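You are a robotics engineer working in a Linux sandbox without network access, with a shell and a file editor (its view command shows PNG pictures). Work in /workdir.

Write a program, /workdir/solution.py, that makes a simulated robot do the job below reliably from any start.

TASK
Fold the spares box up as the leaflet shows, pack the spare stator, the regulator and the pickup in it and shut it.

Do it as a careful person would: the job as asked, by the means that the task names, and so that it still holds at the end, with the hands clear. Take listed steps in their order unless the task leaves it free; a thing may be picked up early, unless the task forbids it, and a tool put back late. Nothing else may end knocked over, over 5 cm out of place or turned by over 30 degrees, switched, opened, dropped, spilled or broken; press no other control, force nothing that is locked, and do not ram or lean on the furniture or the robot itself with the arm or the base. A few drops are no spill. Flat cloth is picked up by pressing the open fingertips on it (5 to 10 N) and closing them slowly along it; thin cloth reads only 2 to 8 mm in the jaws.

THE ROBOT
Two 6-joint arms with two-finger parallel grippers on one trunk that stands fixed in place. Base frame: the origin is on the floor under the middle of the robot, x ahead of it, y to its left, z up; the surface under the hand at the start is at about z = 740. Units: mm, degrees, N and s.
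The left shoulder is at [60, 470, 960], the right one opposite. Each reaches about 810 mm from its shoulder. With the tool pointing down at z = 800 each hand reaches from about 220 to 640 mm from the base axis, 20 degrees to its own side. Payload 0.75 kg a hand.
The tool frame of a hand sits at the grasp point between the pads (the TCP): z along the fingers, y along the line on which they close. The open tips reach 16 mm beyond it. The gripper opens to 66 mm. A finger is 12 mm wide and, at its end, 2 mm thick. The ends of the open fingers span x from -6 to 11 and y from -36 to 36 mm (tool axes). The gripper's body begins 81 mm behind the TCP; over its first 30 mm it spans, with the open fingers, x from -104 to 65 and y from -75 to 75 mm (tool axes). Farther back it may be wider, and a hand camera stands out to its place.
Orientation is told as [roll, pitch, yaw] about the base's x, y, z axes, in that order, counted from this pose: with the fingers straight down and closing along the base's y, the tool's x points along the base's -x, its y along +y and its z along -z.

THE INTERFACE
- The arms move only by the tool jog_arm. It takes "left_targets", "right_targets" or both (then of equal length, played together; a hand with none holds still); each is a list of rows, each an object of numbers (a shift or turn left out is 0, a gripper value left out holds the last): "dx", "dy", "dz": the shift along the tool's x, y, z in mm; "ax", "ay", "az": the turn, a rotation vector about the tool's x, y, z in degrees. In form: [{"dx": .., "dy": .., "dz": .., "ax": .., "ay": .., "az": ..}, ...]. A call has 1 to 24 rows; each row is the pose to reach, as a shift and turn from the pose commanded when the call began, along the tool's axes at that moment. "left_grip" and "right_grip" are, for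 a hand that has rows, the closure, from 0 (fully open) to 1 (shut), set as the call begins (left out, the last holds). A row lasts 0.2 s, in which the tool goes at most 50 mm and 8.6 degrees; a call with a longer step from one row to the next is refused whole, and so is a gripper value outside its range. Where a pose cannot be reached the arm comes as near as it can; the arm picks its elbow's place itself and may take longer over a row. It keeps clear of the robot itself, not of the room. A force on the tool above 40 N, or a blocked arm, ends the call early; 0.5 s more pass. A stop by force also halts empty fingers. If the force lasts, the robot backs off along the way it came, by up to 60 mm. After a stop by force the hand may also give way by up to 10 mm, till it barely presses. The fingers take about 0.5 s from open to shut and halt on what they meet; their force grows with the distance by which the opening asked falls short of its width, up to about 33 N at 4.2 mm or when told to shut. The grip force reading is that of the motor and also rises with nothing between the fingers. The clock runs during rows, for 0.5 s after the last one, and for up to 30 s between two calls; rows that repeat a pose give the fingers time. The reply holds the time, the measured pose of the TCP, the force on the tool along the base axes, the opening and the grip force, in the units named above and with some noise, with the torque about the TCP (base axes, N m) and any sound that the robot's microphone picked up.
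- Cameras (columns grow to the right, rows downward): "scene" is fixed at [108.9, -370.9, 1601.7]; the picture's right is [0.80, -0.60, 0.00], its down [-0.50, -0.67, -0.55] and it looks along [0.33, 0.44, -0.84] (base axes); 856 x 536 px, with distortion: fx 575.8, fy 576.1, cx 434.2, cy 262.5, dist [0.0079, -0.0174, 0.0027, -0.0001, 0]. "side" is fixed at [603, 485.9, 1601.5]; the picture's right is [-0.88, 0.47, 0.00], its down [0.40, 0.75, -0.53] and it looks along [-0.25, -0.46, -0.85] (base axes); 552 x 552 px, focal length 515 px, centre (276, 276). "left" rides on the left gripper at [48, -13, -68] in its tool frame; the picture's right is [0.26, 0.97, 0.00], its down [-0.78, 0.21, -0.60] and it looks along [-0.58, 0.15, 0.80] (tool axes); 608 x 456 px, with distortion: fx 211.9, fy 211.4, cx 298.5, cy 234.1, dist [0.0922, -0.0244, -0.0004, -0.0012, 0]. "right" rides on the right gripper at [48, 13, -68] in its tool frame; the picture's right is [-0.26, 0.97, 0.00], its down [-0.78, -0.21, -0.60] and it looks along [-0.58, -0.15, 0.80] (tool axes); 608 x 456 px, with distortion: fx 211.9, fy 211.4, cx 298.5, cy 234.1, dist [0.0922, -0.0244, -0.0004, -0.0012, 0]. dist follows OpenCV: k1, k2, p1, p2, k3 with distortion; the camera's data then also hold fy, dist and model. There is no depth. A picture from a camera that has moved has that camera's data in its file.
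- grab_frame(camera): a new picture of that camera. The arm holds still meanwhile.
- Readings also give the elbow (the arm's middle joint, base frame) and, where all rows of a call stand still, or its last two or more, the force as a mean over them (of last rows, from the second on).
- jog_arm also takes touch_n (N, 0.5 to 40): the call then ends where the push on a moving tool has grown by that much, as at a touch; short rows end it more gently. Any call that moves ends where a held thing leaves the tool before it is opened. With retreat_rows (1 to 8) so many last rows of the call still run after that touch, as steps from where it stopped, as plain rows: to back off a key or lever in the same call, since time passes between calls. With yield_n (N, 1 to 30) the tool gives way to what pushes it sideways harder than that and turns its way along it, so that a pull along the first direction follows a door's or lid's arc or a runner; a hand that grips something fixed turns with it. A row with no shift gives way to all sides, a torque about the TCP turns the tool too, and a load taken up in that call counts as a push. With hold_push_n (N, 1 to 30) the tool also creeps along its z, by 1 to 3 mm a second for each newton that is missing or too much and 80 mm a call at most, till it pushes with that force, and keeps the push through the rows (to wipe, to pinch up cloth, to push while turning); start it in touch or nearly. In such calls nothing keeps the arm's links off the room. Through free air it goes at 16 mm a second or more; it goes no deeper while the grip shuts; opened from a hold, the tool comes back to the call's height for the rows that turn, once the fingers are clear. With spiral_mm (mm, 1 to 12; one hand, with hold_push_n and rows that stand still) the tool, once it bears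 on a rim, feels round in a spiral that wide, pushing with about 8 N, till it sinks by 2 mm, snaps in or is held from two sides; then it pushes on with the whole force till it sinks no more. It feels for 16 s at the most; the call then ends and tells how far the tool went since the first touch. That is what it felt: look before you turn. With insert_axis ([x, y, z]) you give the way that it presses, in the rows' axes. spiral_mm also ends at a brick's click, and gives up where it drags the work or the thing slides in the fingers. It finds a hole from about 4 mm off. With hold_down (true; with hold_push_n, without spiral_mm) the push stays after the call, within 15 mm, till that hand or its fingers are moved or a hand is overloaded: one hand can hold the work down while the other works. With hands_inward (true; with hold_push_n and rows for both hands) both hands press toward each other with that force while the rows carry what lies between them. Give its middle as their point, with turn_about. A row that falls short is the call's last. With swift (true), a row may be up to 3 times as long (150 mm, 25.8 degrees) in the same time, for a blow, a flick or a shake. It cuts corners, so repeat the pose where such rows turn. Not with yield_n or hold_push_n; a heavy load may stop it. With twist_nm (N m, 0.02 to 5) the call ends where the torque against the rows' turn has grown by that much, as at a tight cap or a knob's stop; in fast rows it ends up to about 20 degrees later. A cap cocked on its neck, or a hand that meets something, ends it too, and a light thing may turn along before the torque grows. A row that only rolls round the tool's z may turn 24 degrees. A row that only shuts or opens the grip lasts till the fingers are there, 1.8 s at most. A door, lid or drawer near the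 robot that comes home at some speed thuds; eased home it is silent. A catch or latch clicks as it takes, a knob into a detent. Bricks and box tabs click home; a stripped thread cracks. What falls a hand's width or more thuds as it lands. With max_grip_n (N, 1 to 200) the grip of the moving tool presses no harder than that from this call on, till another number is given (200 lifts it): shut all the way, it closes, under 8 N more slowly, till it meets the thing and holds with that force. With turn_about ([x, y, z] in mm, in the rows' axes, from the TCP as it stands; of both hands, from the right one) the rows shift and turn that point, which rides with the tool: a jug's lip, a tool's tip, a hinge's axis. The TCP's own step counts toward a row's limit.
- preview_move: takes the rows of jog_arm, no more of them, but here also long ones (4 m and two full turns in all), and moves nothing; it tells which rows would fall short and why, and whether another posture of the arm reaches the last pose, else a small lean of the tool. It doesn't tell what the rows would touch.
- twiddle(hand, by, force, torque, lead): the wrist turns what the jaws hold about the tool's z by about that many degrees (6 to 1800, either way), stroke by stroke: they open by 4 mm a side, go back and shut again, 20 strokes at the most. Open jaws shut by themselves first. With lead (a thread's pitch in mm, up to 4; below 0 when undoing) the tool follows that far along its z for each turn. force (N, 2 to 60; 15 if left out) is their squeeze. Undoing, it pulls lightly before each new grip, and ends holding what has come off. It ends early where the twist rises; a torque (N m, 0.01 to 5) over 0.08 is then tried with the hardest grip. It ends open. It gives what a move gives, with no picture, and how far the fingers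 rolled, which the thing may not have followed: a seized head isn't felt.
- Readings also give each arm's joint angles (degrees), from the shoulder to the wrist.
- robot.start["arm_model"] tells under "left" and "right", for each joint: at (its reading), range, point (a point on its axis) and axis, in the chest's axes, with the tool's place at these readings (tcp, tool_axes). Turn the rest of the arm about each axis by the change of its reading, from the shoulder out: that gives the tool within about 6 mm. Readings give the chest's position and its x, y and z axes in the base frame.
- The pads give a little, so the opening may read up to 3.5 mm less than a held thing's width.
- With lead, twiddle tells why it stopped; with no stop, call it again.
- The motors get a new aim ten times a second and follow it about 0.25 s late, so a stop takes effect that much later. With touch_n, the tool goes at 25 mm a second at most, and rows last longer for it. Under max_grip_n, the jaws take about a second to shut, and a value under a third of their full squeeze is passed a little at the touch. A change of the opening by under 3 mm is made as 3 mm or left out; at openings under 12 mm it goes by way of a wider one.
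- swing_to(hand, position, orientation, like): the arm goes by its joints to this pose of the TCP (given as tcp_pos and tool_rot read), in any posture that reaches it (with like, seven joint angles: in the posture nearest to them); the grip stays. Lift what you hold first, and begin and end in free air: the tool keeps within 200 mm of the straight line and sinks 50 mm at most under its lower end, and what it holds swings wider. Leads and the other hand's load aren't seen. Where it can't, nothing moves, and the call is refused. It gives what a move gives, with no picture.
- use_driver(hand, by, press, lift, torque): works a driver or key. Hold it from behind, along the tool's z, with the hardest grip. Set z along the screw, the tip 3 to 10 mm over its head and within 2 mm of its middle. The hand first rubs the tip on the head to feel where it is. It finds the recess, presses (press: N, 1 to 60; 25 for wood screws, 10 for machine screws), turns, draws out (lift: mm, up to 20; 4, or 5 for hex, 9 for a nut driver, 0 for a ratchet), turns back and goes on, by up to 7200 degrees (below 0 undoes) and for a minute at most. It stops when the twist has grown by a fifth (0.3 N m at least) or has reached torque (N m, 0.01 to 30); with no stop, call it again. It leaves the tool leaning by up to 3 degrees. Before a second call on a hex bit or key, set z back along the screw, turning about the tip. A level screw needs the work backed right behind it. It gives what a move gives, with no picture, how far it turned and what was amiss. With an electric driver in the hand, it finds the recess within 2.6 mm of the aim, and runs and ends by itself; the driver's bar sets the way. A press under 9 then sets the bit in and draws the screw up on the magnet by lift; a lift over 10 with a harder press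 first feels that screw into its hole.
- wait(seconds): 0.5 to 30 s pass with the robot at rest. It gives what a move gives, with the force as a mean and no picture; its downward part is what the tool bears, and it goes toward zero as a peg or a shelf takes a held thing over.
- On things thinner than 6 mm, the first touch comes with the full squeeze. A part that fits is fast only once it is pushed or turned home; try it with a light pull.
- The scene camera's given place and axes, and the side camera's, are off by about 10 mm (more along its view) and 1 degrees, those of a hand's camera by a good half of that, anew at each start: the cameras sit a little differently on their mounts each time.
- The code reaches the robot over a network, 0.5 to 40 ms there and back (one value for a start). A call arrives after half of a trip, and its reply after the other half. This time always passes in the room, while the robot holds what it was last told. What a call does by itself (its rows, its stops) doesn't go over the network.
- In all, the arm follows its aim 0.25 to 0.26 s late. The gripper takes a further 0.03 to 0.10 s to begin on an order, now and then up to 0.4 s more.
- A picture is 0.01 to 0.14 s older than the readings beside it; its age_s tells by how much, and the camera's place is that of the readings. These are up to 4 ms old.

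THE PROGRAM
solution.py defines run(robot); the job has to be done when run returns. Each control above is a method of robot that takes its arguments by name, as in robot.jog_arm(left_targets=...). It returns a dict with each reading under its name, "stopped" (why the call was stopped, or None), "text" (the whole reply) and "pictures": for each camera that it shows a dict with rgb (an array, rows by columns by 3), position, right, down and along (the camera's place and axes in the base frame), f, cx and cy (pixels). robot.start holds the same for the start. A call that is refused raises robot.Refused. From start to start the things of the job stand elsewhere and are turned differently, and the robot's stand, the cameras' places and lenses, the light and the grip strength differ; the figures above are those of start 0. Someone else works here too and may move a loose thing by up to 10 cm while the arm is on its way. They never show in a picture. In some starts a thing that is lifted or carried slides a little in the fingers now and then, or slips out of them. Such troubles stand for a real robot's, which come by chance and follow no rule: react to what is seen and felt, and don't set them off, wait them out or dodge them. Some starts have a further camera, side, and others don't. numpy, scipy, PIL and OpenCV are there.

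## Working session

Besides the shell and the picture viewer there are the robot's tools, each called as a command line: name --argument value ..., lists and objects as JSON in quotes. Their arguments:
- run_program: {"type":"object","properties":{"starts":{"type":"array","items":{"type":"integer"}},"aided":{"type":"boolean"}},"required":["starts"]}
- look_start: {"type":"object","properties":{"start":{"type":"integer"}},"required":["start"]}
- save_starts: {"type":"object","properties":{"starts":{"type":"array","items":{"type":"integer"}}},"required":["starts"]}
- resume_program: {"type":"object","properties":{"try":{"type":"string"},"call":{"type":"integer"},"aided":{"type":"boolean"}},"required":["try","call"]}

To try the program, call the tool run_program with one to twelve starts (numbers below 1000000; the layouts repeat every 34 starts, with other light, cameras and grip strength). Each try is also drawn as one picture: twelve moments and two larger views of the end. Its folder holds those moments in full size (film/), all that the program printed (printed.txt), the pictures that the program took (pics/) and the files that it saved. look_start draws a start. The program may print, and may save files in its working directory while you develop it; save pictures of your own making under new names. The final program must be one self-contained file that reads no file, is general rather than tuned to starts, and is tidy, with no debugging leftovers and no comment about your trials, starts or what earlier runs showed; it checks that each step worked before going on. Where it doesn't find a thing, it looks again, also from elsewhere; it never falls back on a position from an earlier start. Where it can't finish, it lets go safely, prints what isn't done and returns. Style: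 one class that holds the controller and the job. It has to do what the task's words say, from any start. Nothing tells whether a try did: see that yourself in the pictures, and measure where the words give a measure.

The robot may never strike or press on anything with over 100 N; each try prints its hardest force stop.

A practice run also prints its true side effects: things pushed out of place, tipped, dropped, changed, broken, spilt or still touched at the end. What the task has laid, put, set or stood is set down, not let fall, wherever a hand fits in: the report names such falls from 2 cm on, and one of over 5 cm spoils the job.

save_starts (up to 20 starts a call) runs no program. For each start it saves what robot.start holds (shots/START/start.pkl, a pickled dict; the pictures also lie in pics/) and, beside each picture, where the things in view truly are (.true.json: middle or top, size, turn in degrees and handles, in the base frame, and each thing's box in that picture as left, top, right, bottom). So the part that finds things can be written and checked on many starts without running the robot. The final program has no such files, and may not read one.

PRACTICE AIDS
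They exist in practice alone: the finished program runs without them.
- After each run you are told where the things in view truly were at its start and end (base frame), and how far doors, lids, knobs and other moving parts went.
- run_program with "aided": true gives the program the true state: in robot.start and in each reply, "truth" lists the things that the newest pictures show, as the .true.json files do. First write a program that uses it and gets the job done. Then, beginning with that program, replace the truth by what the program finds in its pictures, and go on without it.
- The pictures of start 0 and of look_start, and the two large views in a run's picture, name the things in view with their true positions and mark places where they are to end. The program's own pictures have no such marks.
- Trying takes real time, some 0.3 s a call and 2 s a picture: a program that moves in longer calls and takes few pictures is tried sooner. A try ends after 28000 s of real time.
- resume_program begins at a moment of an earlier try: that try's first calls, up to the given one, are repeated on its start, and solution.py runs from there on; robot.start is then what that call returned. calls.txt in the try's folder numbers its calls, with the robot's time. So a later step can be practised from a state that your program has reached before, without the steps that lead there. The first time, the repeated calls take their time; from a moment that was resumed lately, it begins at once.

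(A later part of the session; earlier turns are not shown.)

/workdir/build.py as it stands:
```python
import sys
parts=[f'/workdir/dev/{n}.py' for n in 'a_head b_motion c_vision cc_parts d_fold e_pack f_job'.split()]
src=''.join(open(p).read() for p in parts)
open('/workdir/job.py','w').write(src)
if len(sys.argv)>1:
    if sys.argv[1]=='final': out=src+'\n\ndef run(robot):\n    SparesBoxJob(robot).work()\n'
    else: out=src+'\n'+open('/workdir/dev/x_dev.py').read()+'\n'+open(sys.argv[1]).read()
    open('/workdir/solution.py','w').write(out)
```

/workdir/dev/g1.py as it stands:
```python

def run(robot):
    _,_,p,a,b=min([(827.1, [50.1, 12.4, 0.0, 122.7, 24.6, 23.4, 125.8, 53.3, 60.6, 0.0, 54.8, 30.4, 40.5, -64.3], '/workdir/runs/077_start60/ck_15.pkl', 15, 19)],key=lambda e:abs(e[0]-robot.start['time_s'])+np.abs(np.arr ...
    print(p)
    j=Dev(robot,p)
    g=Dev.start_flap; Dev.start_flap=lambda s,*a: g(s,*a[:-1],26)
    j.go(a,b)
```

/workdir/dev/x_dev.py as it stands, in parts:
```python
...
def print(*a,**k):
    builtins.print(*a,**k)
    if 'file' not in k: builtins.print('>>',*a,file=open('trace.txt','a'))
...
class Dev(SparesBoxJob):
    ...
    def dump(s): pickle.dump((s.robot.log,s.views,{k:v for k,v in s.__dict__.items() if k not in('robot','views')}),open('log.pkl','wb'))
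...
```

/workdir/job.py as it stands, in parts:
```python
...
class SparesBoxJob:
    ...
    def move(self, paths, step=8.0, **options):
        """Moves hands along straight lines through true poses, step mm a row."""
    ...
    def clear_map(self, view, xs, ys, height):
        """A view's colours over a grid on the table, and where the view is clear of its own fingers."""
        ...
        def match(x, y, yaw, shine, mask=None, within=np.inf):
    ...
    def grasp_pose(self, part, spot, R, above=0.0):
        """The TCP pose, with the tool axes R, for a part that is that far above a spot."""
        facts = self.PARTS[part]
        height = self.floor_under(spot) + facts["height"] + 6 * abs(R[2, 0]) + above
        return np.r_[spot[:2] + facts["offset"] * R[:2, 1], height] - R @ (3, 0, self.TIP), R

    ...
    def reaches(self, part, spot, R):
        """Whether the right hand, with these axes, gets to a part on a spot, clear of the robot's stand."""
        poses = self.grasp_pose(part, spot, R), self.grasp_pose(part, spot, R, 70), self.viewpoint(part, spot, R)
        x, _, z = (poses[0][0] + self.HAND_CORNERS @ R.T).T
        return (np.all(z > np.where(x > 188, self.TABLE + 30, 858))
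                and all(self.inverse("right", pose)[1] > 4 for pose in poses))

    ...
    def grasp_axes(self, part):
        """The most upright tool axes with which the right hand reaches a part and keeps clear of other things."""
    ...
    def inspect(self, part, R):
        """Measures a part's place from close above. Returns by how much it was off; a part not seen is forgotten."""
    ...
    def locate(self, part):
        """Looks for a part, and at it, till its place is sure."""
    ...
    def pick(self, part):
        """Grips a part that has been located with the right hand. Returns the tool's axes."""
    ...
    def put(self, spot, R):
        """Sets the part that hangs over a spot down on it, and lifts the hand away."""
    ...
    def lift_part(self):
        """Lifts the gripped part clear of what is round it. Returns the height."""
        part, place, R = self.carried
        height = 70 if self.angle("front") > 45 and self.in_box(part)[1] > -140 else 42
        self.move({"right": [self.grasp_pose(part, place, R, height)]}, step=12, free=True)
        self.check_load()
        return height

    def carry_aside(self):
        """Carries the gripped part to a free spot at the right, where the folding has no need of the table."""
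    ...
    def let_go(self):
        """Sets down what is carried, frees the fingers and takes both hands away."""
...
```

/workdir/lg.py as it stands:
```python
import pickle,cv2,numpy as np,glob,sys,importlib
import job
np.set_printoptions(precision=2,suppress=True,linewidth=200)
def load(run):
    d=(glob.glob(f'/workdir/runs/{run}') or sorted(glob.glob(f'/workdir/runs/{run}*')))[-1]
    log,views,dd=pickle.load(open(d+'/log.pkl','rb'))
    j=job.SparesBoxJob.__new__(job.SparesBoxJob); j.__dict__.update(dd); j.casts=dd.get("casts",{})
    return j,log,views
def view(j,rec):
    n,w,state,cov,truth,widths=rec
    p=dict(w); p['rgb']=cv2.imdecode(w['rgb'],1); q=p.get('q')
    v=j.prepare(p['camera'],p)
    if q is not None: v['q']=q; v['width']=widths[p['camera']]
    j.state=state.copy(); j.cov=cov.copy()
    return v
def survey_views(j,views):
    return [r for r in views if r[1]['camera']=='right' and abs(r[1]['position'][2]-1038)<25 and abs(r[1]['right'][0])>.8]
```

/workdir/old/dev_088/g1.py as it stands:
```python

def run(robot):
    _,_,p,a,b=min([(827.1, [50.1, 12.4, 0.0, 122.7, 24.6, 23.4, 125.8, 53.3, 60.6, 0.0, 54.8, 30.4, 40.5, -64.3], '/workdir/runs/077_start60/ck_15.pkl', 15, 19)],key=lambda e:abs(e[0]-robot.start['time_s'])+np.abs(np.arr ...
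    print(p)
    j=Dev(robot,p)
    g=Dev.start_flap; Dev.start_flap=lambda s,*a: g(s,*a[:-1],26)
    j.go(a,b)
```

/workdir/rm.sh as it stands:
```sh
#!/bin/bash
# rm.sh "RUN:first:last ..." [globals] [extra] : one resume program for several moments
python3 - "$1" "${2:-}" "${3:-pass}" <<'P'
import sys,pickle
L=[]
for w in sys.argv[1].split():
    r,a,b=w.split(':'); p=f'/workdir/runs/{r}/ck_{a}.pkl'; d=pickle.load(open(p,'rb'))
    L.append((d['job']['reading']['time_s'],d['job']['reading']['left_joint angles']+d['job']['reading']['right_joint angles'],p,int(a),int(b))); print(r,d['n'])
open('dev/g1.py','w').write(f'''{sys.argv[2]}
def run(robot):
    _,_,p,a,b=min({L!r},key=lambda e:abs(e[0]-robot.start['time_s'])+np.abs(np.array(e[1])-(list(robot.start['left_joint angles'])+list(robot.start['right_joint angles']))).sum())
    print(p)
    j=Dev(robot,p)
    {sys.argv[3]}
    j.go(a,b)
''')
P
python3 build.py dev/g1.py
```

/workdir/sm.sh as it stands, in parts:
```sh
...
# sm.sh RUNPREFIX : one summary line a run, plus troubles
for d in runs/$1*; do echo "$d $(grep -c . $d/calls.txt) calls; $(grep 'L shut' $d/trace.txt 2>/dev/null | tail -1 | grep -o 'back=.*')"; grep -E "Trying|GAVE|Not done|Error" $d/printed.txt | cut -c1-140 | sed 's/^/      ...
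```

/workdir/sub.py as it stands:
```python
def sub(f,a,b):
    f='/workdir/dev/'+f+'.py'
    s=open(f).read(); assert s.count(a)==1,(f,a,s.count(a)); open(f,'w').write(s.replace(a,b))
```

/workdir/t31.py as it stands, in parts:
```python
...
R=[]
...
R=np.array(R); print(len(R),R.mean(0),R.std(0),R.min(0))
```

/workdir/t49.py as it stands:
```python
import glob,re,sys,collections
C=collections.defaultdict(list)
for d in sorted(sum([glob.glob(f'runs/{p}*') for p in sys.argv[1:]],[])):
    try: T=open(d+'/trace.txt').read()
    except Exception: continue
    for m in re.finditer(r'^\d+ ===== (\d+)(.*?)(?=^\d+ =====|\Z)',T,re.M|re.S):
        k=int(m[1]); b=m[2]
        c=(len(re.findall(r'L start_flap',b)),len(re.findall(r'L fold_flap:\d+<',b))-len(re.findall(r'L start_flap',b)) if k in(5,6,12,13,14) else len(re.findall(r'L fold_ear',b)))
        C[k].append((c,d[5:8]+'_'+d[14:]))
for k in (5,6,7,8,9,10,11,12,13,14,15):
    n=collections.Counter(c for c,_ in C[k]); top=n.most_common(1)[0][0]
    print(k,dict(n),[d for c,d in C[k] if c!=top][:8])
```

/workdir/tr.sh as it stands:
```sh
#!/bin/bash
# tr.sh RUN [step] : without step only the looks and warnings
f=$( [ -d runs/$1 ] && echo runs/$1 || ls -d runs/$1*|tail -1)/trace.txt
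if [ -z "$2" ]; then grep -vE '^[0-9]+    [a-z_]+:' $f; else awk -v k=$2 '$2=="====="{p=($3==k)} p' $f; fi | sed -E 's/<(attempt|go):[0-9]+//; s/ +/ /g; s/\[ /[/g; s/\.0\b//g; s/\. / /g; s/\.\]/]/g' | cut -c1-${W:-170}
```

```bash
cd /workdir && cat cl.py; python3 cl.py 089_start249 312 317; python3 - <<'EOF'
from lg import *
j,log,views=load('089_start249')
for n,name,kw,r,cmd in log:
    if 313<=n<=315:
        print(n,name,[np.round(list(t.values()),1).tolist() for t in kw.get('left_targets',[])][:8]); print('  ',r['left_tcp_pos'],r['left_contact_force'],r['left_joint angles'],r['left_torque'])
EOF
cat t43.py
```

```text
import pickle,numpy as np,sys,glob
np.set_printoptions(precision=1,suppress=True,linewidth=200)
d=(glob.glob('runs/'+sys.argv[1]) or sorted(glob.glob('runs/'+sys.argv[1]+'*')))[-1]
log,views,dd=pickle.load(open(d+'/log.pkl','rb'))
a,b=int(sys.argv[2]),int(sys.argv[3]); hs=sys.argv[4] if len(sys.argv)>4 else 'lr'
for n,name,kw,r,c in log:
    if a<=n<=b and name!='grab_frame':
        o=[n,name[:4],{k[0]+k[-4:]:(len(v) if 'targets' in k else np.round(v,2).tolist() if not isinstance(v,str) else v) for k,v in kw.items()}]
        for h in('left','right'):
            if h[0] in hs: o+=[h[0].upper(),np.array(r[h+'_tcp_pos']),np.round(r[h+'_tool_rot']),'F',np.round(r[h+'_contact_force']),r[h+'_width']]+([np.round(r[h+'_joint angles'])] if 'q' in hs else [])
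        print(' '.join(' '.join(str(x).split()) for x in o).replace('. ',' ').replace('.]',']').replace('[ ','['))
313 jog_ {'rgets': 14} L [351.3 170.2 764.5] [1 -30 -83] F [-3 2 17] 66.0 R [350.9 -301.9 930 ] [1 0 4] F [1 3 0] 36.0
314 jog_ {'lgets': 2} L [351.4 170.2 764.5] [0 -30 -83] F [-4 1 16] 66.0 R [350.8 -302 930 ] [1 0 4] F [3 2 0] 36.0
315 jog_ {'lgets': 7} L [354.4 169.1 765.2] [0 -30 -83] F [0 1 5] 66.0 R [350.7 -302.1 930 ] [1 0 4] F [-0 -0 -0] 36.0
316 swin {'hhand': 'right', 'ption': [350.7, -302.1, 930.0], 'otion': [0.7, 0.1, 4.1], 'llike': [29.6, 0.9, 0.0, 114.6, 0.8, 64.3, 25.1]} L [354.7 168.9 765.3] [0 -30 -83] F [1 -0 2] 66.0 R [349.9 -302.3 928.1] [1 0 4] F [1 0 2] 36.0
317 jog_ {'lgets': 6} L [355.8 193 832 ] [1 -31 -84] F [2 -2 -1] 66.0 R [349.7 -302.5 927.7] [0 0 4] F [-1 0 2] 36.0
313 jog_arm []
   [351.3, 170.2, 764.5] [-2.8, 1.6, 17.4] [36.0, 27.9, 0.0, 122.0, 68.6, 22.6, -110.3] [0.02, 0.63, 0.0]
314 jog_arm [[-0.5, 1.5, 0.3, 0.1, 0.0, -0.3], [-0.5, 1.5, 0.3, 0.1, 0.0, -0.3]]
   [351.4, 170.2, 764.5] [-3.8, 1.3, 15.6] [36.0, 27.9, 0.0, 121.9, 68.0, 22.5, -109.4] [-0.03, 0.51, 0.0]
315 jog_arm [[3.0, 21.3, -4.5, -1.8, -0.3, -1.1], [3.4, 28.7, -4.7, -1.7, -0.4, -0.8], [3.8, 36.1, -4.8, -1.5, -0.4, -0.5], [4.2, 43.5, -4.9, -1.4, -0.4, -0.2], [4.7, 50.9, -5.0, -1.3, -0.5, 0.1], [5.1, 58.2, -5.1, -1.2, -0.5, 0.4], [5.6, 65.5, -5.2, -1.0, -0.5, 0.7]]
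   [354.4, 169.1, 765.2] [0.4, 1.1, 4.6] [35.8, 28.1, 0.0, 121.1, 66.6, 23.0, -108.2] [0.03, 0.23, -0.17]
import pickle,glob,numpy as np,re,sys
np.set_printoptions(precision=0,suppress=True,linewidth=200)
S={}
for d in sorted(sum([glob.glob(f'runs/{p}*') for p in sys.argv[1:]],[])):
    try: log=pickle.load(open(d+'/log.pkl','rb'))[0]
    except Exception: continue
    marks=[(int(m[1]),int(m[2])) for m in re.finditer(r'^(\d+) ===== (\d+)',open(d+'/trace.txt').read(),re.M)]+[(10**6,99)]
    for (a,k),(b,_) in zip(marks,marks[1:]):
        for h in('left','right'):
            F=[np.array(r[h+'_contact_force']) for n,name,kw,r,c in log if a<n<=b and h+'_contact_force' in r]
            if F:
                f=max(F,key=np.linalg.norm); S.setdefault((k,h),[]).append(np.r_[np.linalg.norm(f),f])
for k,v in sorted(S.items()):
    v=np.array(v)
    if v[:,0].max()>25: print(k,len(v),'median',np.median(v,0),'top',np.sort(v[:,0])[-8:])
```

```bash
cd /workdir && grep -hE '^[0-9]+ +! ' runs/08[5-9]*/trace.txt | sed -E 's/^[0-9]+ +! //; s/:[0-9]+//g' | python3 -c "
import sys,re,collections,ast
D=collections.defaultdict(list)
for l in sys.stdin:
    w,rest=l.split(' ',1); h=rest[:rest.index('{')].strip(); d=ast.literal_eval(rest[rest.index('{'):])
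    for k,v in d.items(): D[(k,w,h)].append(v)
for k,v in sorted(D.items()):
    if min(v)<6: print(k,len(v),sorted(v)[:8])
"; W=200 ./tr.sh 089_start283 6 | grep -E " L | ! " | head -30
```

```text
('hands', 'approach<raise_flap', "['left']") 1 [5]
('hands', 'raise_flap<fold_flap', "['left']") 252 [1, 2, 2, 2, 2, 2, 2, 2]
('hands', 'settle<raise_flap', "['left']") 6 [4, 5, 8, 9, 9, 9]
('plat', 'approach<raise_flap', "['left']") 21 [0, 1, 3, 3, 3, 4, 4, 5]
('plat', 'fold_ear<turn_in', "['right']") 3 [5, 5, 8]
('plat', 'raise_flap<fold_flap', "['left']") 32 [0, 3, 3, 3, 3, 3, 4, 4]
('plat', 'settle<fold_ear', "['right']") 2 [5, 5]
('plat', 'settle<raise_flap', "['left']") 50 [1, 1, 1, 1, 3, 3, 3, 3]
('plat', 'touch_down<start_flap', "['left']") 20 [5, 5, 6, 6, 6, 7, 7, 7]
222 L hold:985<secure:1593 2 343 0.67 [329.6 42 2.6] [333, 39] 2 
233 L drag:1019<shift:1144 4 667 0.78 [395.6 34.2 5.1] [398, 31] 5 
238 L hold:985<secure:1595 2 417 0.82 [394.5 32.2 5 ] [397, 29] 5 
244 ! approach:329<start_flap:1037 ['left'] {'plat': 9}
248 L start_flap:1039<fold_flap:1575 2 206 0.89 [393.8 33 4.9] [398, 30] 5 
248 ! touch_down:956<start_flap:1040 ['left'] {'plat': 6}
249 ! settle:353<touch_down:957 ['left'] {'plat': 6}
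250 ! settle:353<touch_down:957 ['left'] {'plat': 6}
251 ! touch_down:959<start_flap:1040 ['left'] {'plat': 5}
252 ! start_flap:1045<fold_flap:1575 ['left'] {'plat': 7}
253 ! start_flap:1049<fold_flap:1575 ['left'] {'plat': 10}
254 ! start_flap:1052<fold_flap:1575 ['left'] {'plat': 10}
256 ! start_flap:1054<fold_flap:1575 ['left'] {'plat': 10}
261 L fold_flap:1576<fold_side:1598 4 692 0.74 [395.6 33.3 4.8] [399, 30] 4 side-=14/15
263 ! approach:329<raise_flap:1079 ['left'] {'plat': 0}
264 ! raise_flap:1081<fold_flap:1578 ['left'] {'plat': 0}
265 ! raise_flap:1082<fold_flap:1578 ['left'] {'plat': 3}
266 ! raise_flap:1084<fold_flap:1578 ['left'] {'hands': 6, 'plat': 8}
267 ! raise_flap:1086<fold_flap:1578 ['left'] {'hands': 9}
270 ! raise_flap:1095<fold_flap:1578 ['left'] {'hands': 9}
277 L fold_flap:1580<fold_side:1598 4 688 0.71 [396 33.2 4.9] [399, 30] 4 side-=86/86 front ear-=-36/-37 back ear-=-36/-37
```

```bash
cd /workdir && python3 - <<'EOF'
import glob,re,ast,collections
D=collections.defaultdict(list)
for f in sorted(glob.glob('runs/08[5-9]*/trace.txt')):
    k=None; M={}
    for l in open(f):
        m=re.match(r'\d+ ===== (\d+)',l)
        if m: k=int(m[1])
        if re.match(r'\d+ +! ',l):
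            for a,v in ast.literal_eval(l[l.index('{'):]).items(): M[k,a]=min(M.get((k,a),99),v)
    for key,v in M.items(): D[key].append(v)
for k,v in sorted(D.items()): print(k,len(v),sorted(v)[:12])
EOF
python3 t43.py 087 088 089; python3 t49.py 087 088 089 2>&1 | tail -30
```

```text
(3, 'plat') 1 [9]
(5, 'hands') 36 [3, 4, 4, 4, 5, 5, 5, 5, 6, 6, 6, 6]
(6, 'hands') 31 [1, 2, 2, 4, 4, 5, 5, 5, 6, 6, 6, 6]
(6, 'plat') 17 [0, 1, 3, 3, 3, 4, 4, 5, 5, 7, 7, 7]
(10, 'plat') 3 [5, 5, 8]
(11, 'hands') 1 [10]
(14, 'joint') 1 [9]
(14, 'plat') 4 [5, 6, 10, 10]
(5, 'left') 34 median [25.  8. -6. 23.] top [27. 27. 27. 27. 28. 28. 28. 29.]
(5, 'right') 34 median [29. -5. -1. 29.] top [31. 31. 31. 32. 32. 33. 33. 33.]
(6, 'left') 34 median [ 31. -11.  13.  25.] top [32. 32. 32. 33. 34. 34. 35. 36.]
(6, 'right') 34 median [31.  7.  7. 29.] top [32. 32. 32. 32. 33. 34. 34. 36.]
(7, 'right') 34 median [28.  5.  5. 27.] top [30. 30. 30. 31. 31. 32. 32. 33.]
(11, 'left') 34 median [30. -1.  5. 30.] top [31. 31. 32. 32. 32. 32. 32. 33.]
(12, 'left') 34 median [21. -4. 17. 11.] top [24. 24. 24. 25. 25. 25. 25. 26.]
(12, 'right') 34 median [29.  2.  0. 28.] top [30. 30. 30. 30. 31. 31. 32. 35.]
(13, 'right') 34 median [29. -3.  1. 28.] top [30. 31. 31. 31. 32. 32. 32. 32.]
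(14, 'left') 34 median [ 21. -10.   9.  14.] top [23. 23. 23. 24. 24. 25. 26. 27.]
(14, 'right') 34 median [30.  5.  7. 29.] top [32. 32. 32. 32. 33. 33. 33. 34.]
(15, 'right') 34 median [28.  4.  3. 27.] top [30. 30. 30. 30. 30. 31. 31. 32.]
5 {(1, 1): 34} []
6 {(1, 1): 31, (2, 0): 1, (1, 2): 2} ['087_254', '087_266', '089_284']
7 {(0, 1): 34} []
8 {(0, 1): 34} []
9 {(0, 1): 34} []
10 {(0, 1): 33, (0, 2): 1} ['089_288']
11 {(1, 0): 34} []
12 {(1, 1): 32, (2, 1): 2} ['087_269', '089_282']
13 {(1, 1): 33, (1, 2): 1} ['089_285']
14 {(1, 1): 33, (1, 3): 1} ['088_261']
15 {(1, 0): 33, (2, 0): 1} ['088_261']
```

View /workdir/leaf.png

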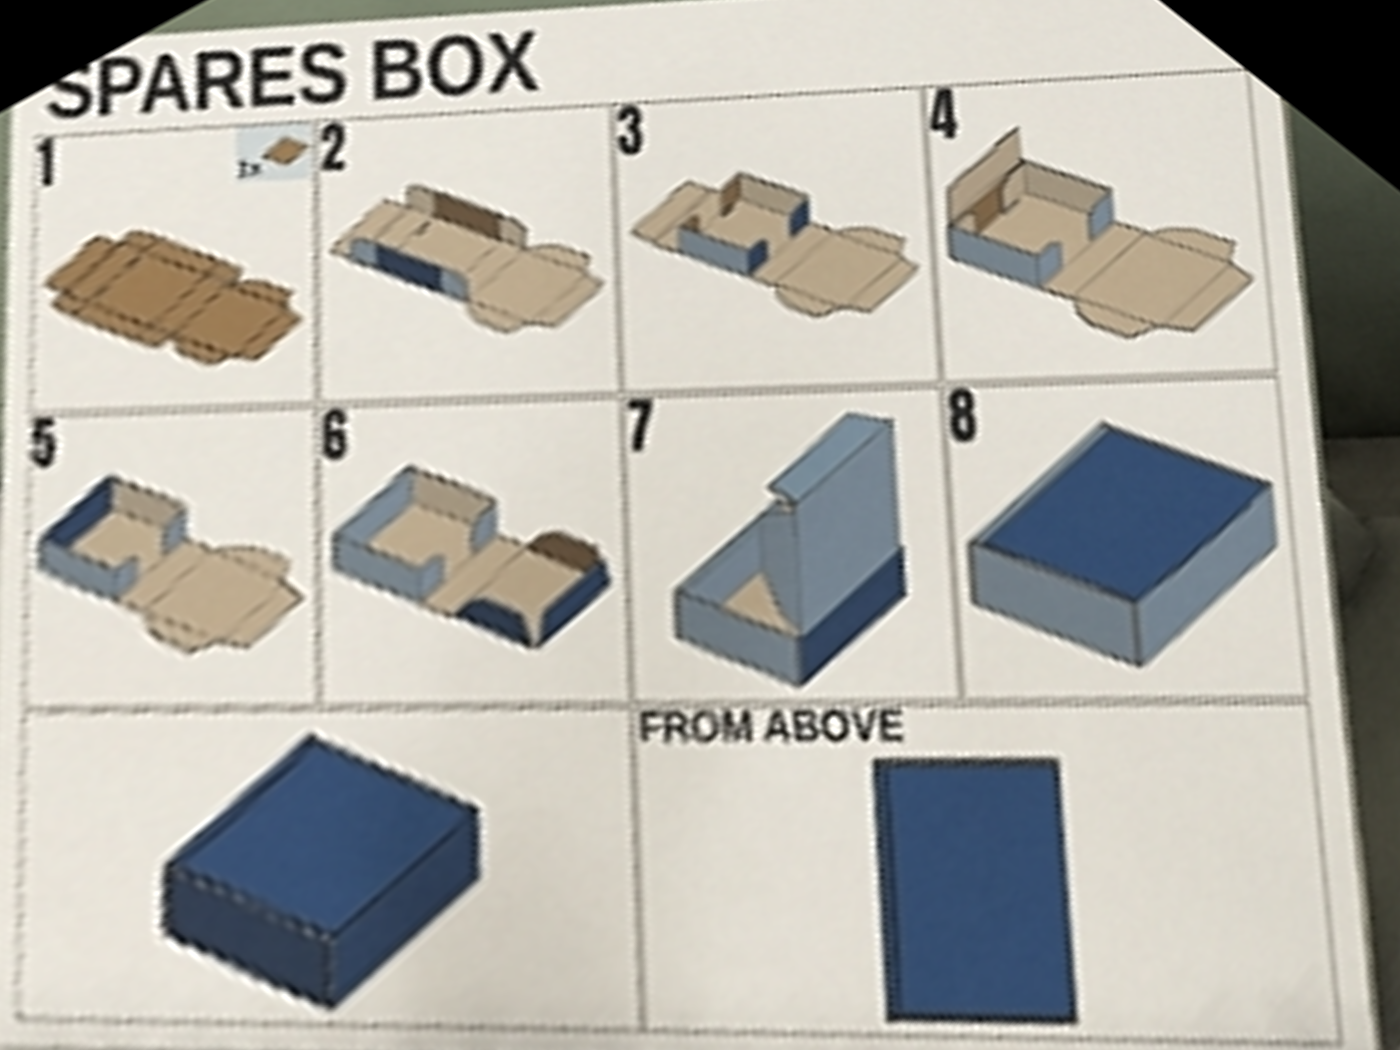

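View /workdir/runs/089_start283/film.png

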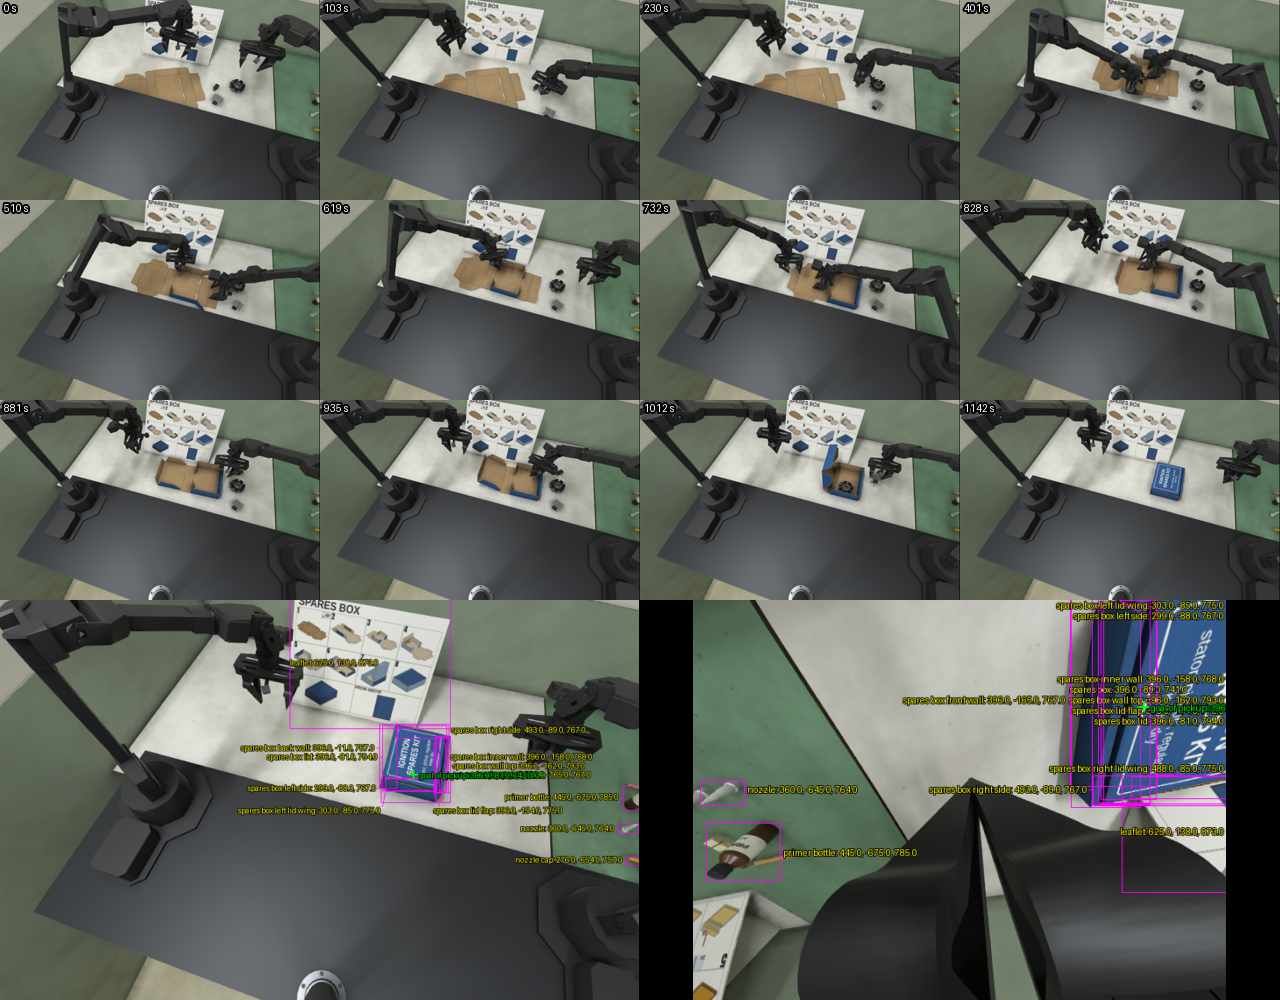

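```bash
cd /workdir && cat > t54.py <<'EOF'
import pickle,glob,numpy as np,re,sys
np.set_printoptions(precision=0,suppress=True,linewidth=200)
n=0
for d in sorted(glob.glob('runs/0[78]*')):
    try: log,views,dd=pickle.load(open(d+'/log.pkl','rb'))
    except Exception: continue
    if not views or not views[0][4] or log[0][0]>5 or log[-1][0]<600: continue
    n+=1
    held=[(c,np.array(r['right_tcp_pos'])) for c,name,kw,r,_ in log if 'right_width' in r and kw.get('right_grip')==1 and 14<r['right_width']<63]
    for p in ('spare stator','regulator','pickup'):
        last=None
        for v in views:
            t=v[4].get(p)
            if not t or (last and t['call']==last['call']): continue
            if last and np.linalg.norm(np.subtract(t['centre'],last['centre'])[:2])>12:
                mine=any(last['call']-8<=c<=t['call'] and np.linalg.norm((q-last['centre'])[:2])<45 for c,q in held) or last['centre'][2]>760
                if not mine: print(d[5:],p,last['call'],t['call'],last['centre'],t['centre'],round(np.linalg.norm(np.subtract(t['centre'],last['centre'])[:2])),last['yaw'],t['yaw'],'edge',dd.get('edge'))
            last=t
print(n)
EOF
python3 t54.py
```

```text
076_start57 spare stator 822 851 [359.0, -83.0, 756.0] [377.0, -88.0, 756.0] 19 -33.0 -31.0 edge 232.0
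076_start57 regulator 822 851 [439.0, -63.0, 754.0] [456.0, -64.0, 754.0] 17 -87.0 -84.0 edge 232.0
076_start57 pickup 60 70 [399.0, -141.0, 750.0] [312.0, -120.0, 750.0] 89 -99.0 -101.0 edge 232.0
076_start57 pickup 822 851 [443.0, -116.0, 753.0] [462.0, -118.0, 753.0] 19 -178.0 -175.0 edge 232.0
076_start60 spare stator 741 761 [353.0, -84.0, 756.0] [391.0, -83.0, 756.0] 38 -83.0 -86.0 edge 234.0
076_start60 spare stator 769 775 [391.0, -83.0, 756.0] [349.0, -88.0, 756.0] 42 -86.0 -84.0 edge 234.0
076_start60 spare stator 787 805 [349.0, -88.0, 756.0] [379.0, -87.0, 756.0] 30 -84.0 -86.0 edge 234.0
076_start60 spare stator 813 820 [379.0, -87.0, 756.0] [348.0, -89.0, 756.0] 31 -86.0 -85.0 edge 234.0
076_start60 spare stator 832 849 [348.0, -89.0, 756.0] [381.0, -91.0, 756.0] 33 -85.0 -86.0 edge 234.0
076_start60 spare stator 857 863 [381.0, -91.0, 756.0] [346.0, -94.0, 756.0] 35 -86.0 -86.0 edge 234.0
076_start60 regulator 741 761 [441.0, -66.0, 754.0] [481.0, -69.0, 754.0] 40 91.0 88.0 edge 234.0
076_start60 regulator 769 775 [481.0, -69.0, 754.0] [439.0, -70.0, 754.0] 42 88.0 89.0 edge 234.0
076_start60 regulator 787 805 [439.0, -70.0, 754.0] [470.0, -72.0, 754.0] 31 89.0 87.0 edge 234.0
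076_start60 regulator 813 820 [470.0, -72.0, 754.0] [439.0, -71.0, 754.0] 31 87.0 89.0 edge 234.0
076_start60 regulator 832 849 [439.0, -71.0, 754.0] [473.0, -74.0, 754.0] 34 89.0 86.0 edge 234.0
076_start60 regulator 857 863 [473.0, -74.0, 754.0] [439.0, -77.0, 754.0] 34 86.0 87.0 edge 234.0
076_start60 pickup 741 761 [440.0, -123.0, 753.0] [476.0, -127.0, 753.0] 36 -178.0 179.0 edge 234.0
076_start60 pickup 769 775 [476.0, -127.0, 753.0] [436.0, -128.0, 753.0] 40 179.0 -179.0 edge 234.0
076_start60 pickup 787 805 [436.0, -128.0, 753.0] [465.0, -132.0, 753.0] 29 -179.0 179.0 edge 234.0
076_start60 pickup 813 820 [465.0, -132.0, 753.0] [435.0, -131.0, 753.0] 30 179.0 -179.0 edge 234.0
076_start60 pickup 832 849 [435.0, -131.0, 753.0] [467.0, -136.0, 753.0] 32 -179.0 179.0 edge 234.0
076_start60 pickup 857 863 [467.0, -136.0, 753.0] [432.0, -138.0, 753.0] 35 179.0 -179.0 edge 234.0
078_start63 spare stator 686 697 [346.0, -77.0, 756.0] [360.0, -112.0, 756.0] 38 -149.0 -152.0 edge 206.0
078_start63 spare stator 717 725 [360.0, -112.0, 756.0] [343.0, -73.0, 756.0] 43 -152.0 -149.0 edge 206.0
078_start63 spare stator 728 735 [343.0, -73.0, 756.0] [356.0, -110.0, 756.0] 39 -149.0 -152.0 edge 206.0
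078_start63 spare stator 755 761 [356.0, -109.0, 756.0] [345.0, -75.0, 756.0] 36 -152.0 -149.0 edge 206.0
078_start63 spare stator 764 771 [345.0, -75.0, 756.0] [359.0, -112.0, 756.0] 40 -149.0 -151.0 edge 206.0
078_start63 spare stator 791 797 [359.0, -111.0, 756.0] [348.0, -73.0, 756.0] 40 -151.0 -149.0 edge 206.0
078_start63 spare stator 800 807 [348.0, -73.0, 756.0] [362.0, -109.0, 756.0] 39 -149.0 -152.0 edge 206.0
078_start63 regulator 686 697 [431.0, -62.0, 754.0] [446.0, -102.0, 754.0] 43 -88.0 -91.0 edge 206.0
078_start63 regulator 717 725 [446.0, -101.0, 754.0] [428.0, -59.0, 754.0] 46 -91.0 -88.0 edge 206.0
078_start63 regulator 728 735 [428.0, -59.0, 754.0] [442.0, -101.0, 754.0] 44 -88.0 -92.0 edge 206.0
078_start63 regulator 755 761 [442.0, -100.0, 754.0] [430.0, -61.0, 754.0] 41 -92.0 -89.0 edge 206.0
078_start63 regulator 764 771 [430.0, -61.0, 754.0] [445.0, -102.0, 754.0] 44 -89.0 -92.0 edge 206.0
078_start63 regulator 791 797 [445.0, -101.0, 754.0] [433.0, -59.0, 754.0] 44 -92.0 -89.0 edge 206.0
078_start63 regulator 800 807 [433.0, -59.0, 754.0] [448.0, -99.0, 754.0] 43 -89.0 -92.0 edge 206.0
078_start63 pickup 686 697 [431.0, -114.0, 753.0] [443.0, -153.0, 753.0] 41 -179.0 179.0 edge 206.0
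078_start63 pickup 717 725 [443.0, -153.0, 753.0] [428.0, -110.0, 753.0] 46 179.0 -178.0 edge 206.0
078_start63 pickup 728 735 [428.0, -110.0, 753.0] [439.0, -152.0, 753.0] 43 -178.0 179.0 edge 206.0
078_start63 pickup 755 761 [439.0, -151.0, 753.0] [429.0, -113.0, 753.0] 39 179.0 -179.0 edge 206.0
078_start63 pickup 764 771 [429.0, -113.0, 753.0] [442.0, -154.0, 753.0] 43 -179.0 178.0 edge 206.0
078_start63 pickup 791 797 [442.0, -153.0, 753.0] [433.0, -111.0, 753.0] 43 178.0 -180.0 edge 206.0
078_start63 pickup 800 807 [433.0, -111.0, 753.0] [445.0, -151.0, 753.0] 42 -180.0 178.0 edge 206.0
078_start75 pickup 46 56 [372.0, -123.0, 750.0] [428.0, -188.0, 750.0] 86 -140.0 -119.0 edge 202.0
078_start79 spare stator 715 742 [350.0, -80.0, 756.0] [362.0, -85.0, 756.0] 13 62.0 63.0 edge 202.0
078_start79 regulator 715 742 [435.0, -66.0, 754.0] [447.0, -69.0, 754.0] 12 -88.0 -87.0 edge 202.0
083_start105 pickup 718 729 [420.0, -320.0, 750.0] [438.0, -369.0, 750.0] 52 -17.0 -16.0 edge 238.0
083_start111 regulator 670 676 [420.0, -260.0, 751.0] [430.0, -274.0, 751.0] 17 -151.0 -151.0 edge 234.0
083_start111 regulator 676 687 [430.0, -274.0, 751.0] [476.0, -337.0, 751.0] 78 -151.0 -151.0 edge 234.0
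083_start115 spare stator 665 674 [477.0, -322.0, 753.0] [500.0, -370.0, 753.0] 53 -18.0 -19.0 edge 202.0
083_start118 spare stator 686 691 [522.0, -259.0, 753.0] [550.0, -236.0, 753.0] 36 63.0 63.0 edge 244.0
083_start118 spare stator 691 705 [550.0, -236.0, 753.0] [586.0, -214.0, 753.0] 42 63.0 42.0 edge 244.0
085_start210 spare stator 41 48 [498.0, -229.0, 753.0] [471.0, -196.0, 753.0] 43 180.0 -180.0 edge 202.0
085_start221 spare stator 649 659 [541.0, -265.0, 753.0] [568.0, -210.0, 753.0] 61 139.0 139.0 edge 236.0
087_start240 spare stator 47 56 [461.0, -210.0, 753.0] [404.0, -249.0, 753.0] 69 8.0 7.0 edge 204.0
087_start243 spare stator 627 636 [354.0, -92.0, 756.0] [347.0, -79.0, 756.0] 15 112.0 113.0 edge 204.0
087_start268 spare stator 625 636 [500.0, -372.0, 753.0] [446.0, -343.0, 753.0] 61 78.0 83.0 edge 238.0
087_start270 spare stator 558 568 [472.0, -279.0, 753.0] [469.0, -332.0, 753.0] 53 83.0 84.0 edge 208.0
088_start261 pickup 759 787 [441.0, -124.0, 753.0] [438.0, -136.0, 753.0] 12 179.0 179.0 edge 232.0
088_start271 pickup 790 796 [335.0, -257.0, 750.0] [358.0, -224.0, 750.0] 40 88.0 89.0 edge 288.0
088_start271 pickup 796 798 [358.0, -224.0, 750.0] [368.0, -209.0, 750.0] 18 89.0 88.0 edge 288.0
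088_start273 spare stator 742 754 [521.0, -267.0, 753.0] [580.0, -231.0, 753.0] 69 13.0 19.0 edge 238.0
089_start280 pickup 690 695 [530.0, -265.0, 750.0] [543.0, -270.0, 750.0] 14 81.0 81.0 edge 202.0
089_start280 pickup 695 704 [543.0, -270.0, 750.0] [607.0, -298.0, 750.0] 70 81.0 83.0 edge 202.0
089_start283 regulator 46 56 [297.0, -161.0, 751.0] [240.0, -225.0, 751.0] 86 -111.0 -108.0 edge 204.0
68
```

```bash
cd /workdir && for d in runs/08[789]*; do n=${d##*start}; echo "$((n%34)) $(grep -h ' edge ' $d/trace.txt | sed -E 's/ +/ /g; s/^[0-9]+ //')"; done | sort -n | tr '\n' ';' ; python3 ov.py 089_start288 640 34 36 38 40 2>&1 | tail -3; cat ov.py
```

```text
1 edge 238.0 vacant 385 [ 300. -410.] [ 600. -250.];2 edge 204.0 vacant 409 [ 300. -410.] [ 600. -250.];3 edge 238.0 vacant 363 [ 300. -360.] [ 600. -250.];5 edge 204.0 vacant 165 [ 300. -410.] [ 600. -250.];6 edge 198.0 vacant 92 [ 300. -300.] [ 590. -250.];6 edge 198.0 vacant 92 [ 300. -300.] [ 590. -250.];8 edge 202.0 vacant 303 [ 300. -360.] [ 600. -250.];8 edge 202.0 vacant 304 [ 300. -360.] [ 600. -250.];9 edge 236.0 vacant 436 [ 300. -410.] [ 600. -250.];9 edge 240.0 vacant 433 [ 300. -410.] [ 600. -250.];10 edge 240.0 vacant 204 [ 300. -310.] [ 600. -250.];11 edge 202.0 vacant 339 [ 300. -400.] [ 600. -250.];11 edge 202.0 vacant 361 [ 300. -410.] [ 600. -250.];11 edge 204.0 vacant 346 [ 300. -400.] [ 600. -250.];12 edge 196.0 vacant 242 [ 300. -410.] [ 600. -270.];12 edge 198.0 vacant 208 [ 300. -410.] [ 600. -270.];13 edge 202.0 vacant 173 [ 300. -400.] [ 600. -250.];13 edge 202.0 vacant 178 [ 300. -410.] [ 600. -250.];14 edge 210.0 vacant 301 [ 300. -410.] [ 600. -250.];14 edge 210.0 vacant 306 [ 300. -410.] [ 600. -250.];15 edge 198.0 vacant 305 [ 300. -410.] [ 600. -250.];16 edge 244.0 vacant 75 [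 300. -270.] [ 580. -250.];16 edge 244.0 vacant 80 [ 300. -270.] [ 580. -250.];17 edge 236.0 vacant 87 [ 300. -270.] [ 580. -250.];18 edge 204.0 vacant 206 [ 300. -310.] [ 600. -250.];19 edge 198.0 vacant 292 [ 300. -350.] [ 600. -250.];20 edge 282.0 vacant 82 [ 330. -320.] [ 510. -250.];23 edge 232.0 vacant 264 [ 300. -360.] [ 600. -250.];24 edge 202.0 vacant 135 [ 400. -310.] [ 600. -250.];27 edge 196.0 vacant 169 [ 300. -410.] [ 600. -250.];28 edge 236.0 vacant 276 [ 300. -410.] [ 600. -250.];29 edge 204.0 vacant 352 [ 310. -410.] [ 600. -250.];30 edge 238.0 vacant 187 [ 300. -410.] [ 600. -250.];31 edge 202.0 vacant 238 [ 300. -410.] [ 600. -250.];32 edge 208.0 vacant 274 [ 300. -410.] [ 600. -250.];33 edge 288.0 vacant 180 [ 340. -310.] [ 600. -250.];from lg import *
# ov.py RUN n1 n2 ... : views with the model's edges (state at the time of the next view)
j,log,views=load(sys.argv[1]); ims=[]
W=int(sys.argv[2])
for n in map(int,sys.argv[3:]):
    k=[i for i,r in enumerate(views) if r[0]<=n][-1]; r=views[k]; v=view(j,r); im=v['rgb'][:,:,::-1].copy()
    eye=j.camera_pose(v); P,_=j.place_marks(j.marks,j.state); px=j.project(v,eye,P); ok=(P-eye[0])@eye[1][:,2]>20
    for p in px[ok][::2]:
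        if 0<=p[0]<im.shape[1] and 0<=p[1]<im.shape[0]: im[int(p[1]),int(p[0])]=(0,0,255)
    if v['camera'] not in j.HANDS:
        c=np.clip(px[ok].mean(0).astype(int),(160,120),(im.shape[1]-160,im.shape[0]-120)); im=im[c[1]-120:c[1]+120,c[0]-160:c[0]+160]
    im=cv2.resize(im,(W,W*3//4),interpolation=cv2.INTER_CUBIC); cv2.putText(im,f"{r[0]} {v['camera']}",(3,16),0,.55,(0,255,255),2); ims.append(im)
c=2 if len(ims) in(2,4) else min(3,len(ims))
ims+=[0*ims[0]]*(-len(ims)%c)
cv2.imwrite('m.png',np.vstack([np.hstack(ims[i:i+c]) for i in range(0,len(ims),c)]))
```

View /workdir/m.png

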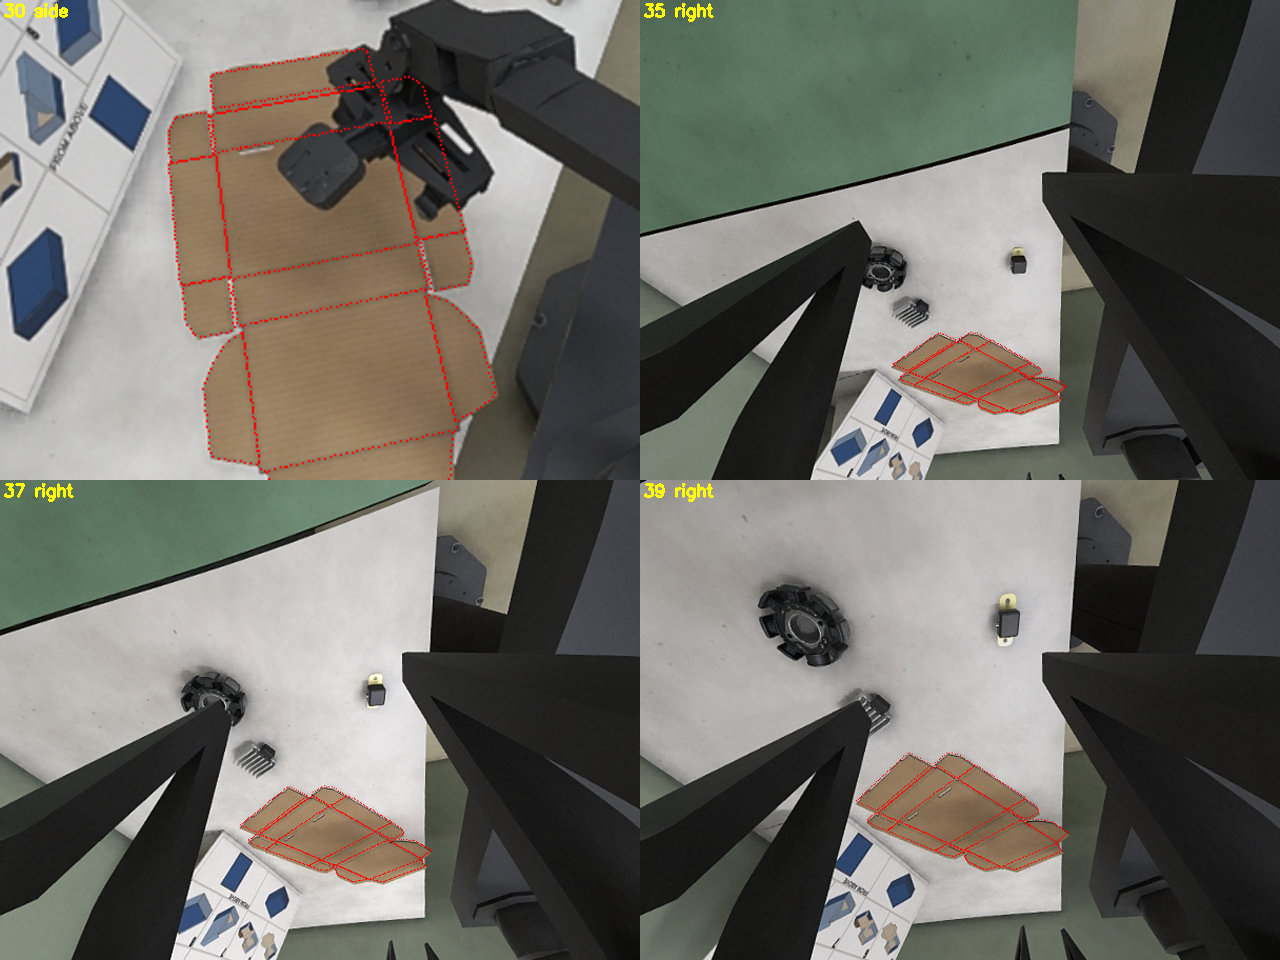

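```bash
cd /workdir && PYTHONPATH=. python3 - <<'EOF'
from sub import sub
sub('f_job','max(405, self.edge + 170)','max(412, self.edge + 170)')
sub('f_job','x = max(404, self.edge + 160)','x = max(408, self.edge + 160)')
EOF
python3 build.py; cat > t55.py <<'EOF'
from lg import *
for run in sys.argv[1:]:
    j,log,views=load(run); V=[view(j,r) for r in survey_views(j,views)[:4]]
    xs, ys = np.arange(120, 660, 2.0), np.arange(-620, 60, 2.0)
    maps=[j.clear_map(v,xs,ys,0) for v in V]
    white=np.any([valid&(np.ptp(im,axis=2)<0.16*im.mean(2))&(im.mean(2)>0.4) for im,valid in maps],0)
    seen=np.any([valid for im,valid in maps],0)
    m=(xs>j.edge+10)&(xs<560)
    f=white[:,m].sum(1)/np.maximum(seen[:,m].sum(1),1)
    print(run,int(run.split('start')[1])%34,ys[f>.5].min(),[ (int(y),round(a,2)) for y,a in zip(ys,f) if abs(y-ys[f>.5].min())<7])
EOF
python3 t55.py 089_start288 089_start244 089_start282 089_start280 089_start283
```

```text
089_start288 16 -310.0 [(-316, np.float64(0.0)), (-314, np.float64(0.0)), (-312, np.float64(0.07)), (-310, np.float64(0.86)), (-308, np.float64(1.0)), (-306, np.float64(1.0)), (-304, np.float64(1.0))]
089_start244 6 -358.0 [(-364, np.float64(0.0)), (-362, np.float64(0.11)), (-360, np.float64(0.0)), (-358, np.float64(1.0)), (-356, np.float64(1.0)), (-354, np.float64(1.0)), (-352, np.float64(1.0))]
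089_start282 10 -362.0 [(-368, np.float64(0.14)), (-366, np.float64(0.2)), (-364, np.float64(0.0)), (-362, np.float64(1.0)), (-360, np.float64(1.0)), (-358, np.float64(1.0)), (-356, np.float64(1.0))]
089_start280 8 -410.0 [(-416, np.float64(0.0)), (-414, np.float64(0.04)), (-412, np.float64(0.11)), (-410, np.float64(1.0)), (-408, np.float64(1.0)), (-406, np.float64(1.0)), (-404, np.float64(1.0))]
089_start283 11 -458.0 [(-464, np.float64(0.0)), (-462, np.float64(0.0)), (-460, np.float64(0.0)), (-458, np.float64(1.0)), (-456, np.float64(1.0)), (-454, np.float64(1.0)), (-452, np.float64(1.0))]
```

```bash
cd /workdir && python3 - <<'EOF'
import subprocess
G='''
def trial(j):
    yb={244:-360,244.5:0,202:-410,204:-460,198:-360,244.1:0}.get(j.edge,-310) if j.edge!=244 else -310
    cases=[{'stator':(540,yb+42),'regulator':(400,yb+30),'pickup':(j.edge+32,yb+22)},{'stator':(j.edge+42,-190),'regulator':(640,-170),'pickup':(690,-290)}]
    try:
      for case in cases:
        for part,(x,y) in case.items():
          try:
            j.locate(part); o=j.places[part].copy(); d=np.r_[x,y,o[2]]
            if min(np.hypot(*(s[:2]-d[:2])) for p,s in j.places.items() if p!=part)<85: print('skip',part); continue
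            j.places[part]=d; R=j.grasp_axes(part); j.places[part]=o
            if not j.reaches(part,o,R): print('skip2',part); continue
            j.grasp_axes=lambda p:R
            try: j.pick(part)
            finally: del j.grasp_axes
            j.move({'right':[j.grasp_pose(part,d,R,j.lift_part())]},step=14,free=True); j.put(d,R)
            print('put',part,d,'tilt',round(np.degrees(np.arcsin(R[2,0]))),j.robot.n)
          except j.Setback as e: print('setup',part,e); j.let_go()
        j.places={}
        for part in case:
          try:
            j.locate(part); R=j.pick(part); print('got',part,j.places[part],'tilt',round(np.degrees(np.arcsin(R[2,0]))),j.reading['right_width'],j.robot.n); j.carry_aside(); print('   moved by',j.inspect(part,j.grasp_axes(part)).round())
          except j.Setback as e: print('FAIL',part,e); j.let_go()
    finally: j.dump()
PATIENCE=99
'''
print(subprocess.run(['./rm.sh','089_start288:2:1 089_start244:2:1 089_start280:2:1 089_start283:2:1',G,'j.surveys=0; trial(j); return'],capture_output=True,text=True))
EOF
```

```text
CompletedProcess(args=['./rm.sh', '089_start288:2:1 089_start244:2:1 089_start280:2:1 089_start283:2:1', "\ndef trial(j):\n    yb={244:-360,244.5:0,202:-410,204:-460,198:-360,244.1:0}.get(j.edge,-310) if j.edge!=244 else -310\n    cases=[{'stator':(540,yb+42),'regulator':(400,yb+30),'pickup':(j.edge+32,yb+22)},{'stator':(j.edge+42,-190),'regulator':(640,-170),'pickup':(690,-290)}]\n    try:\n      for case in cases:\n        for part,(x,y) in case.items():\n          try:\n            j.locate(part); o=j.places[part].copy(); d=np.r_[x,y,o[2]]\n            if min(np.hypot(*(s[:2]-d[:2])) for p,s in j.places.items() if p!=part)<85: print('skip',part); continue\n            j.places[part]=d; R=j.grasp_axes(part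); j.places[part]=o\n            if not j.reaches(part,o,R): print('skip2',part); continue\n            j.grasp_axes=lambda p:R\n            try: j.pick(part)\n            finally: del j.grasp_axes\n            j.move({'right':[j.grasp_pose(part,d,R,j.lift_part())]},step=14,free=True); j.put(d,R)\n            print('put',part,d,'tilt',round(np.degrees(np.arcsin(R[2,0]))),j.robot.n)\n          except j.Setback as e: print('setup',part,e); j.let_go()\n        j.places={}\n        for part in case:\n          try:\n            j.locate(part); R=j.pick(part); print('got',part,j.places[part],'tilt',round(np.degrees(np.arcsin(R[2,0]))),j.reading['right_width'],j.robot.n); j.carry_aside(); print('   moved by',j.inspect(part,j.grasp_axes(part)).round())\n          except j.Setback as e: print('FAIL',part,e); j.let_go()\n    finally: j.dump()\nPATIENCE=99\n", 'j.surveys=0; trial(j); return'], returncode=0, stdout='089_start288 42\n089_start244 42\n089_start280 41\n089_start283 41\n', stderr='')
```

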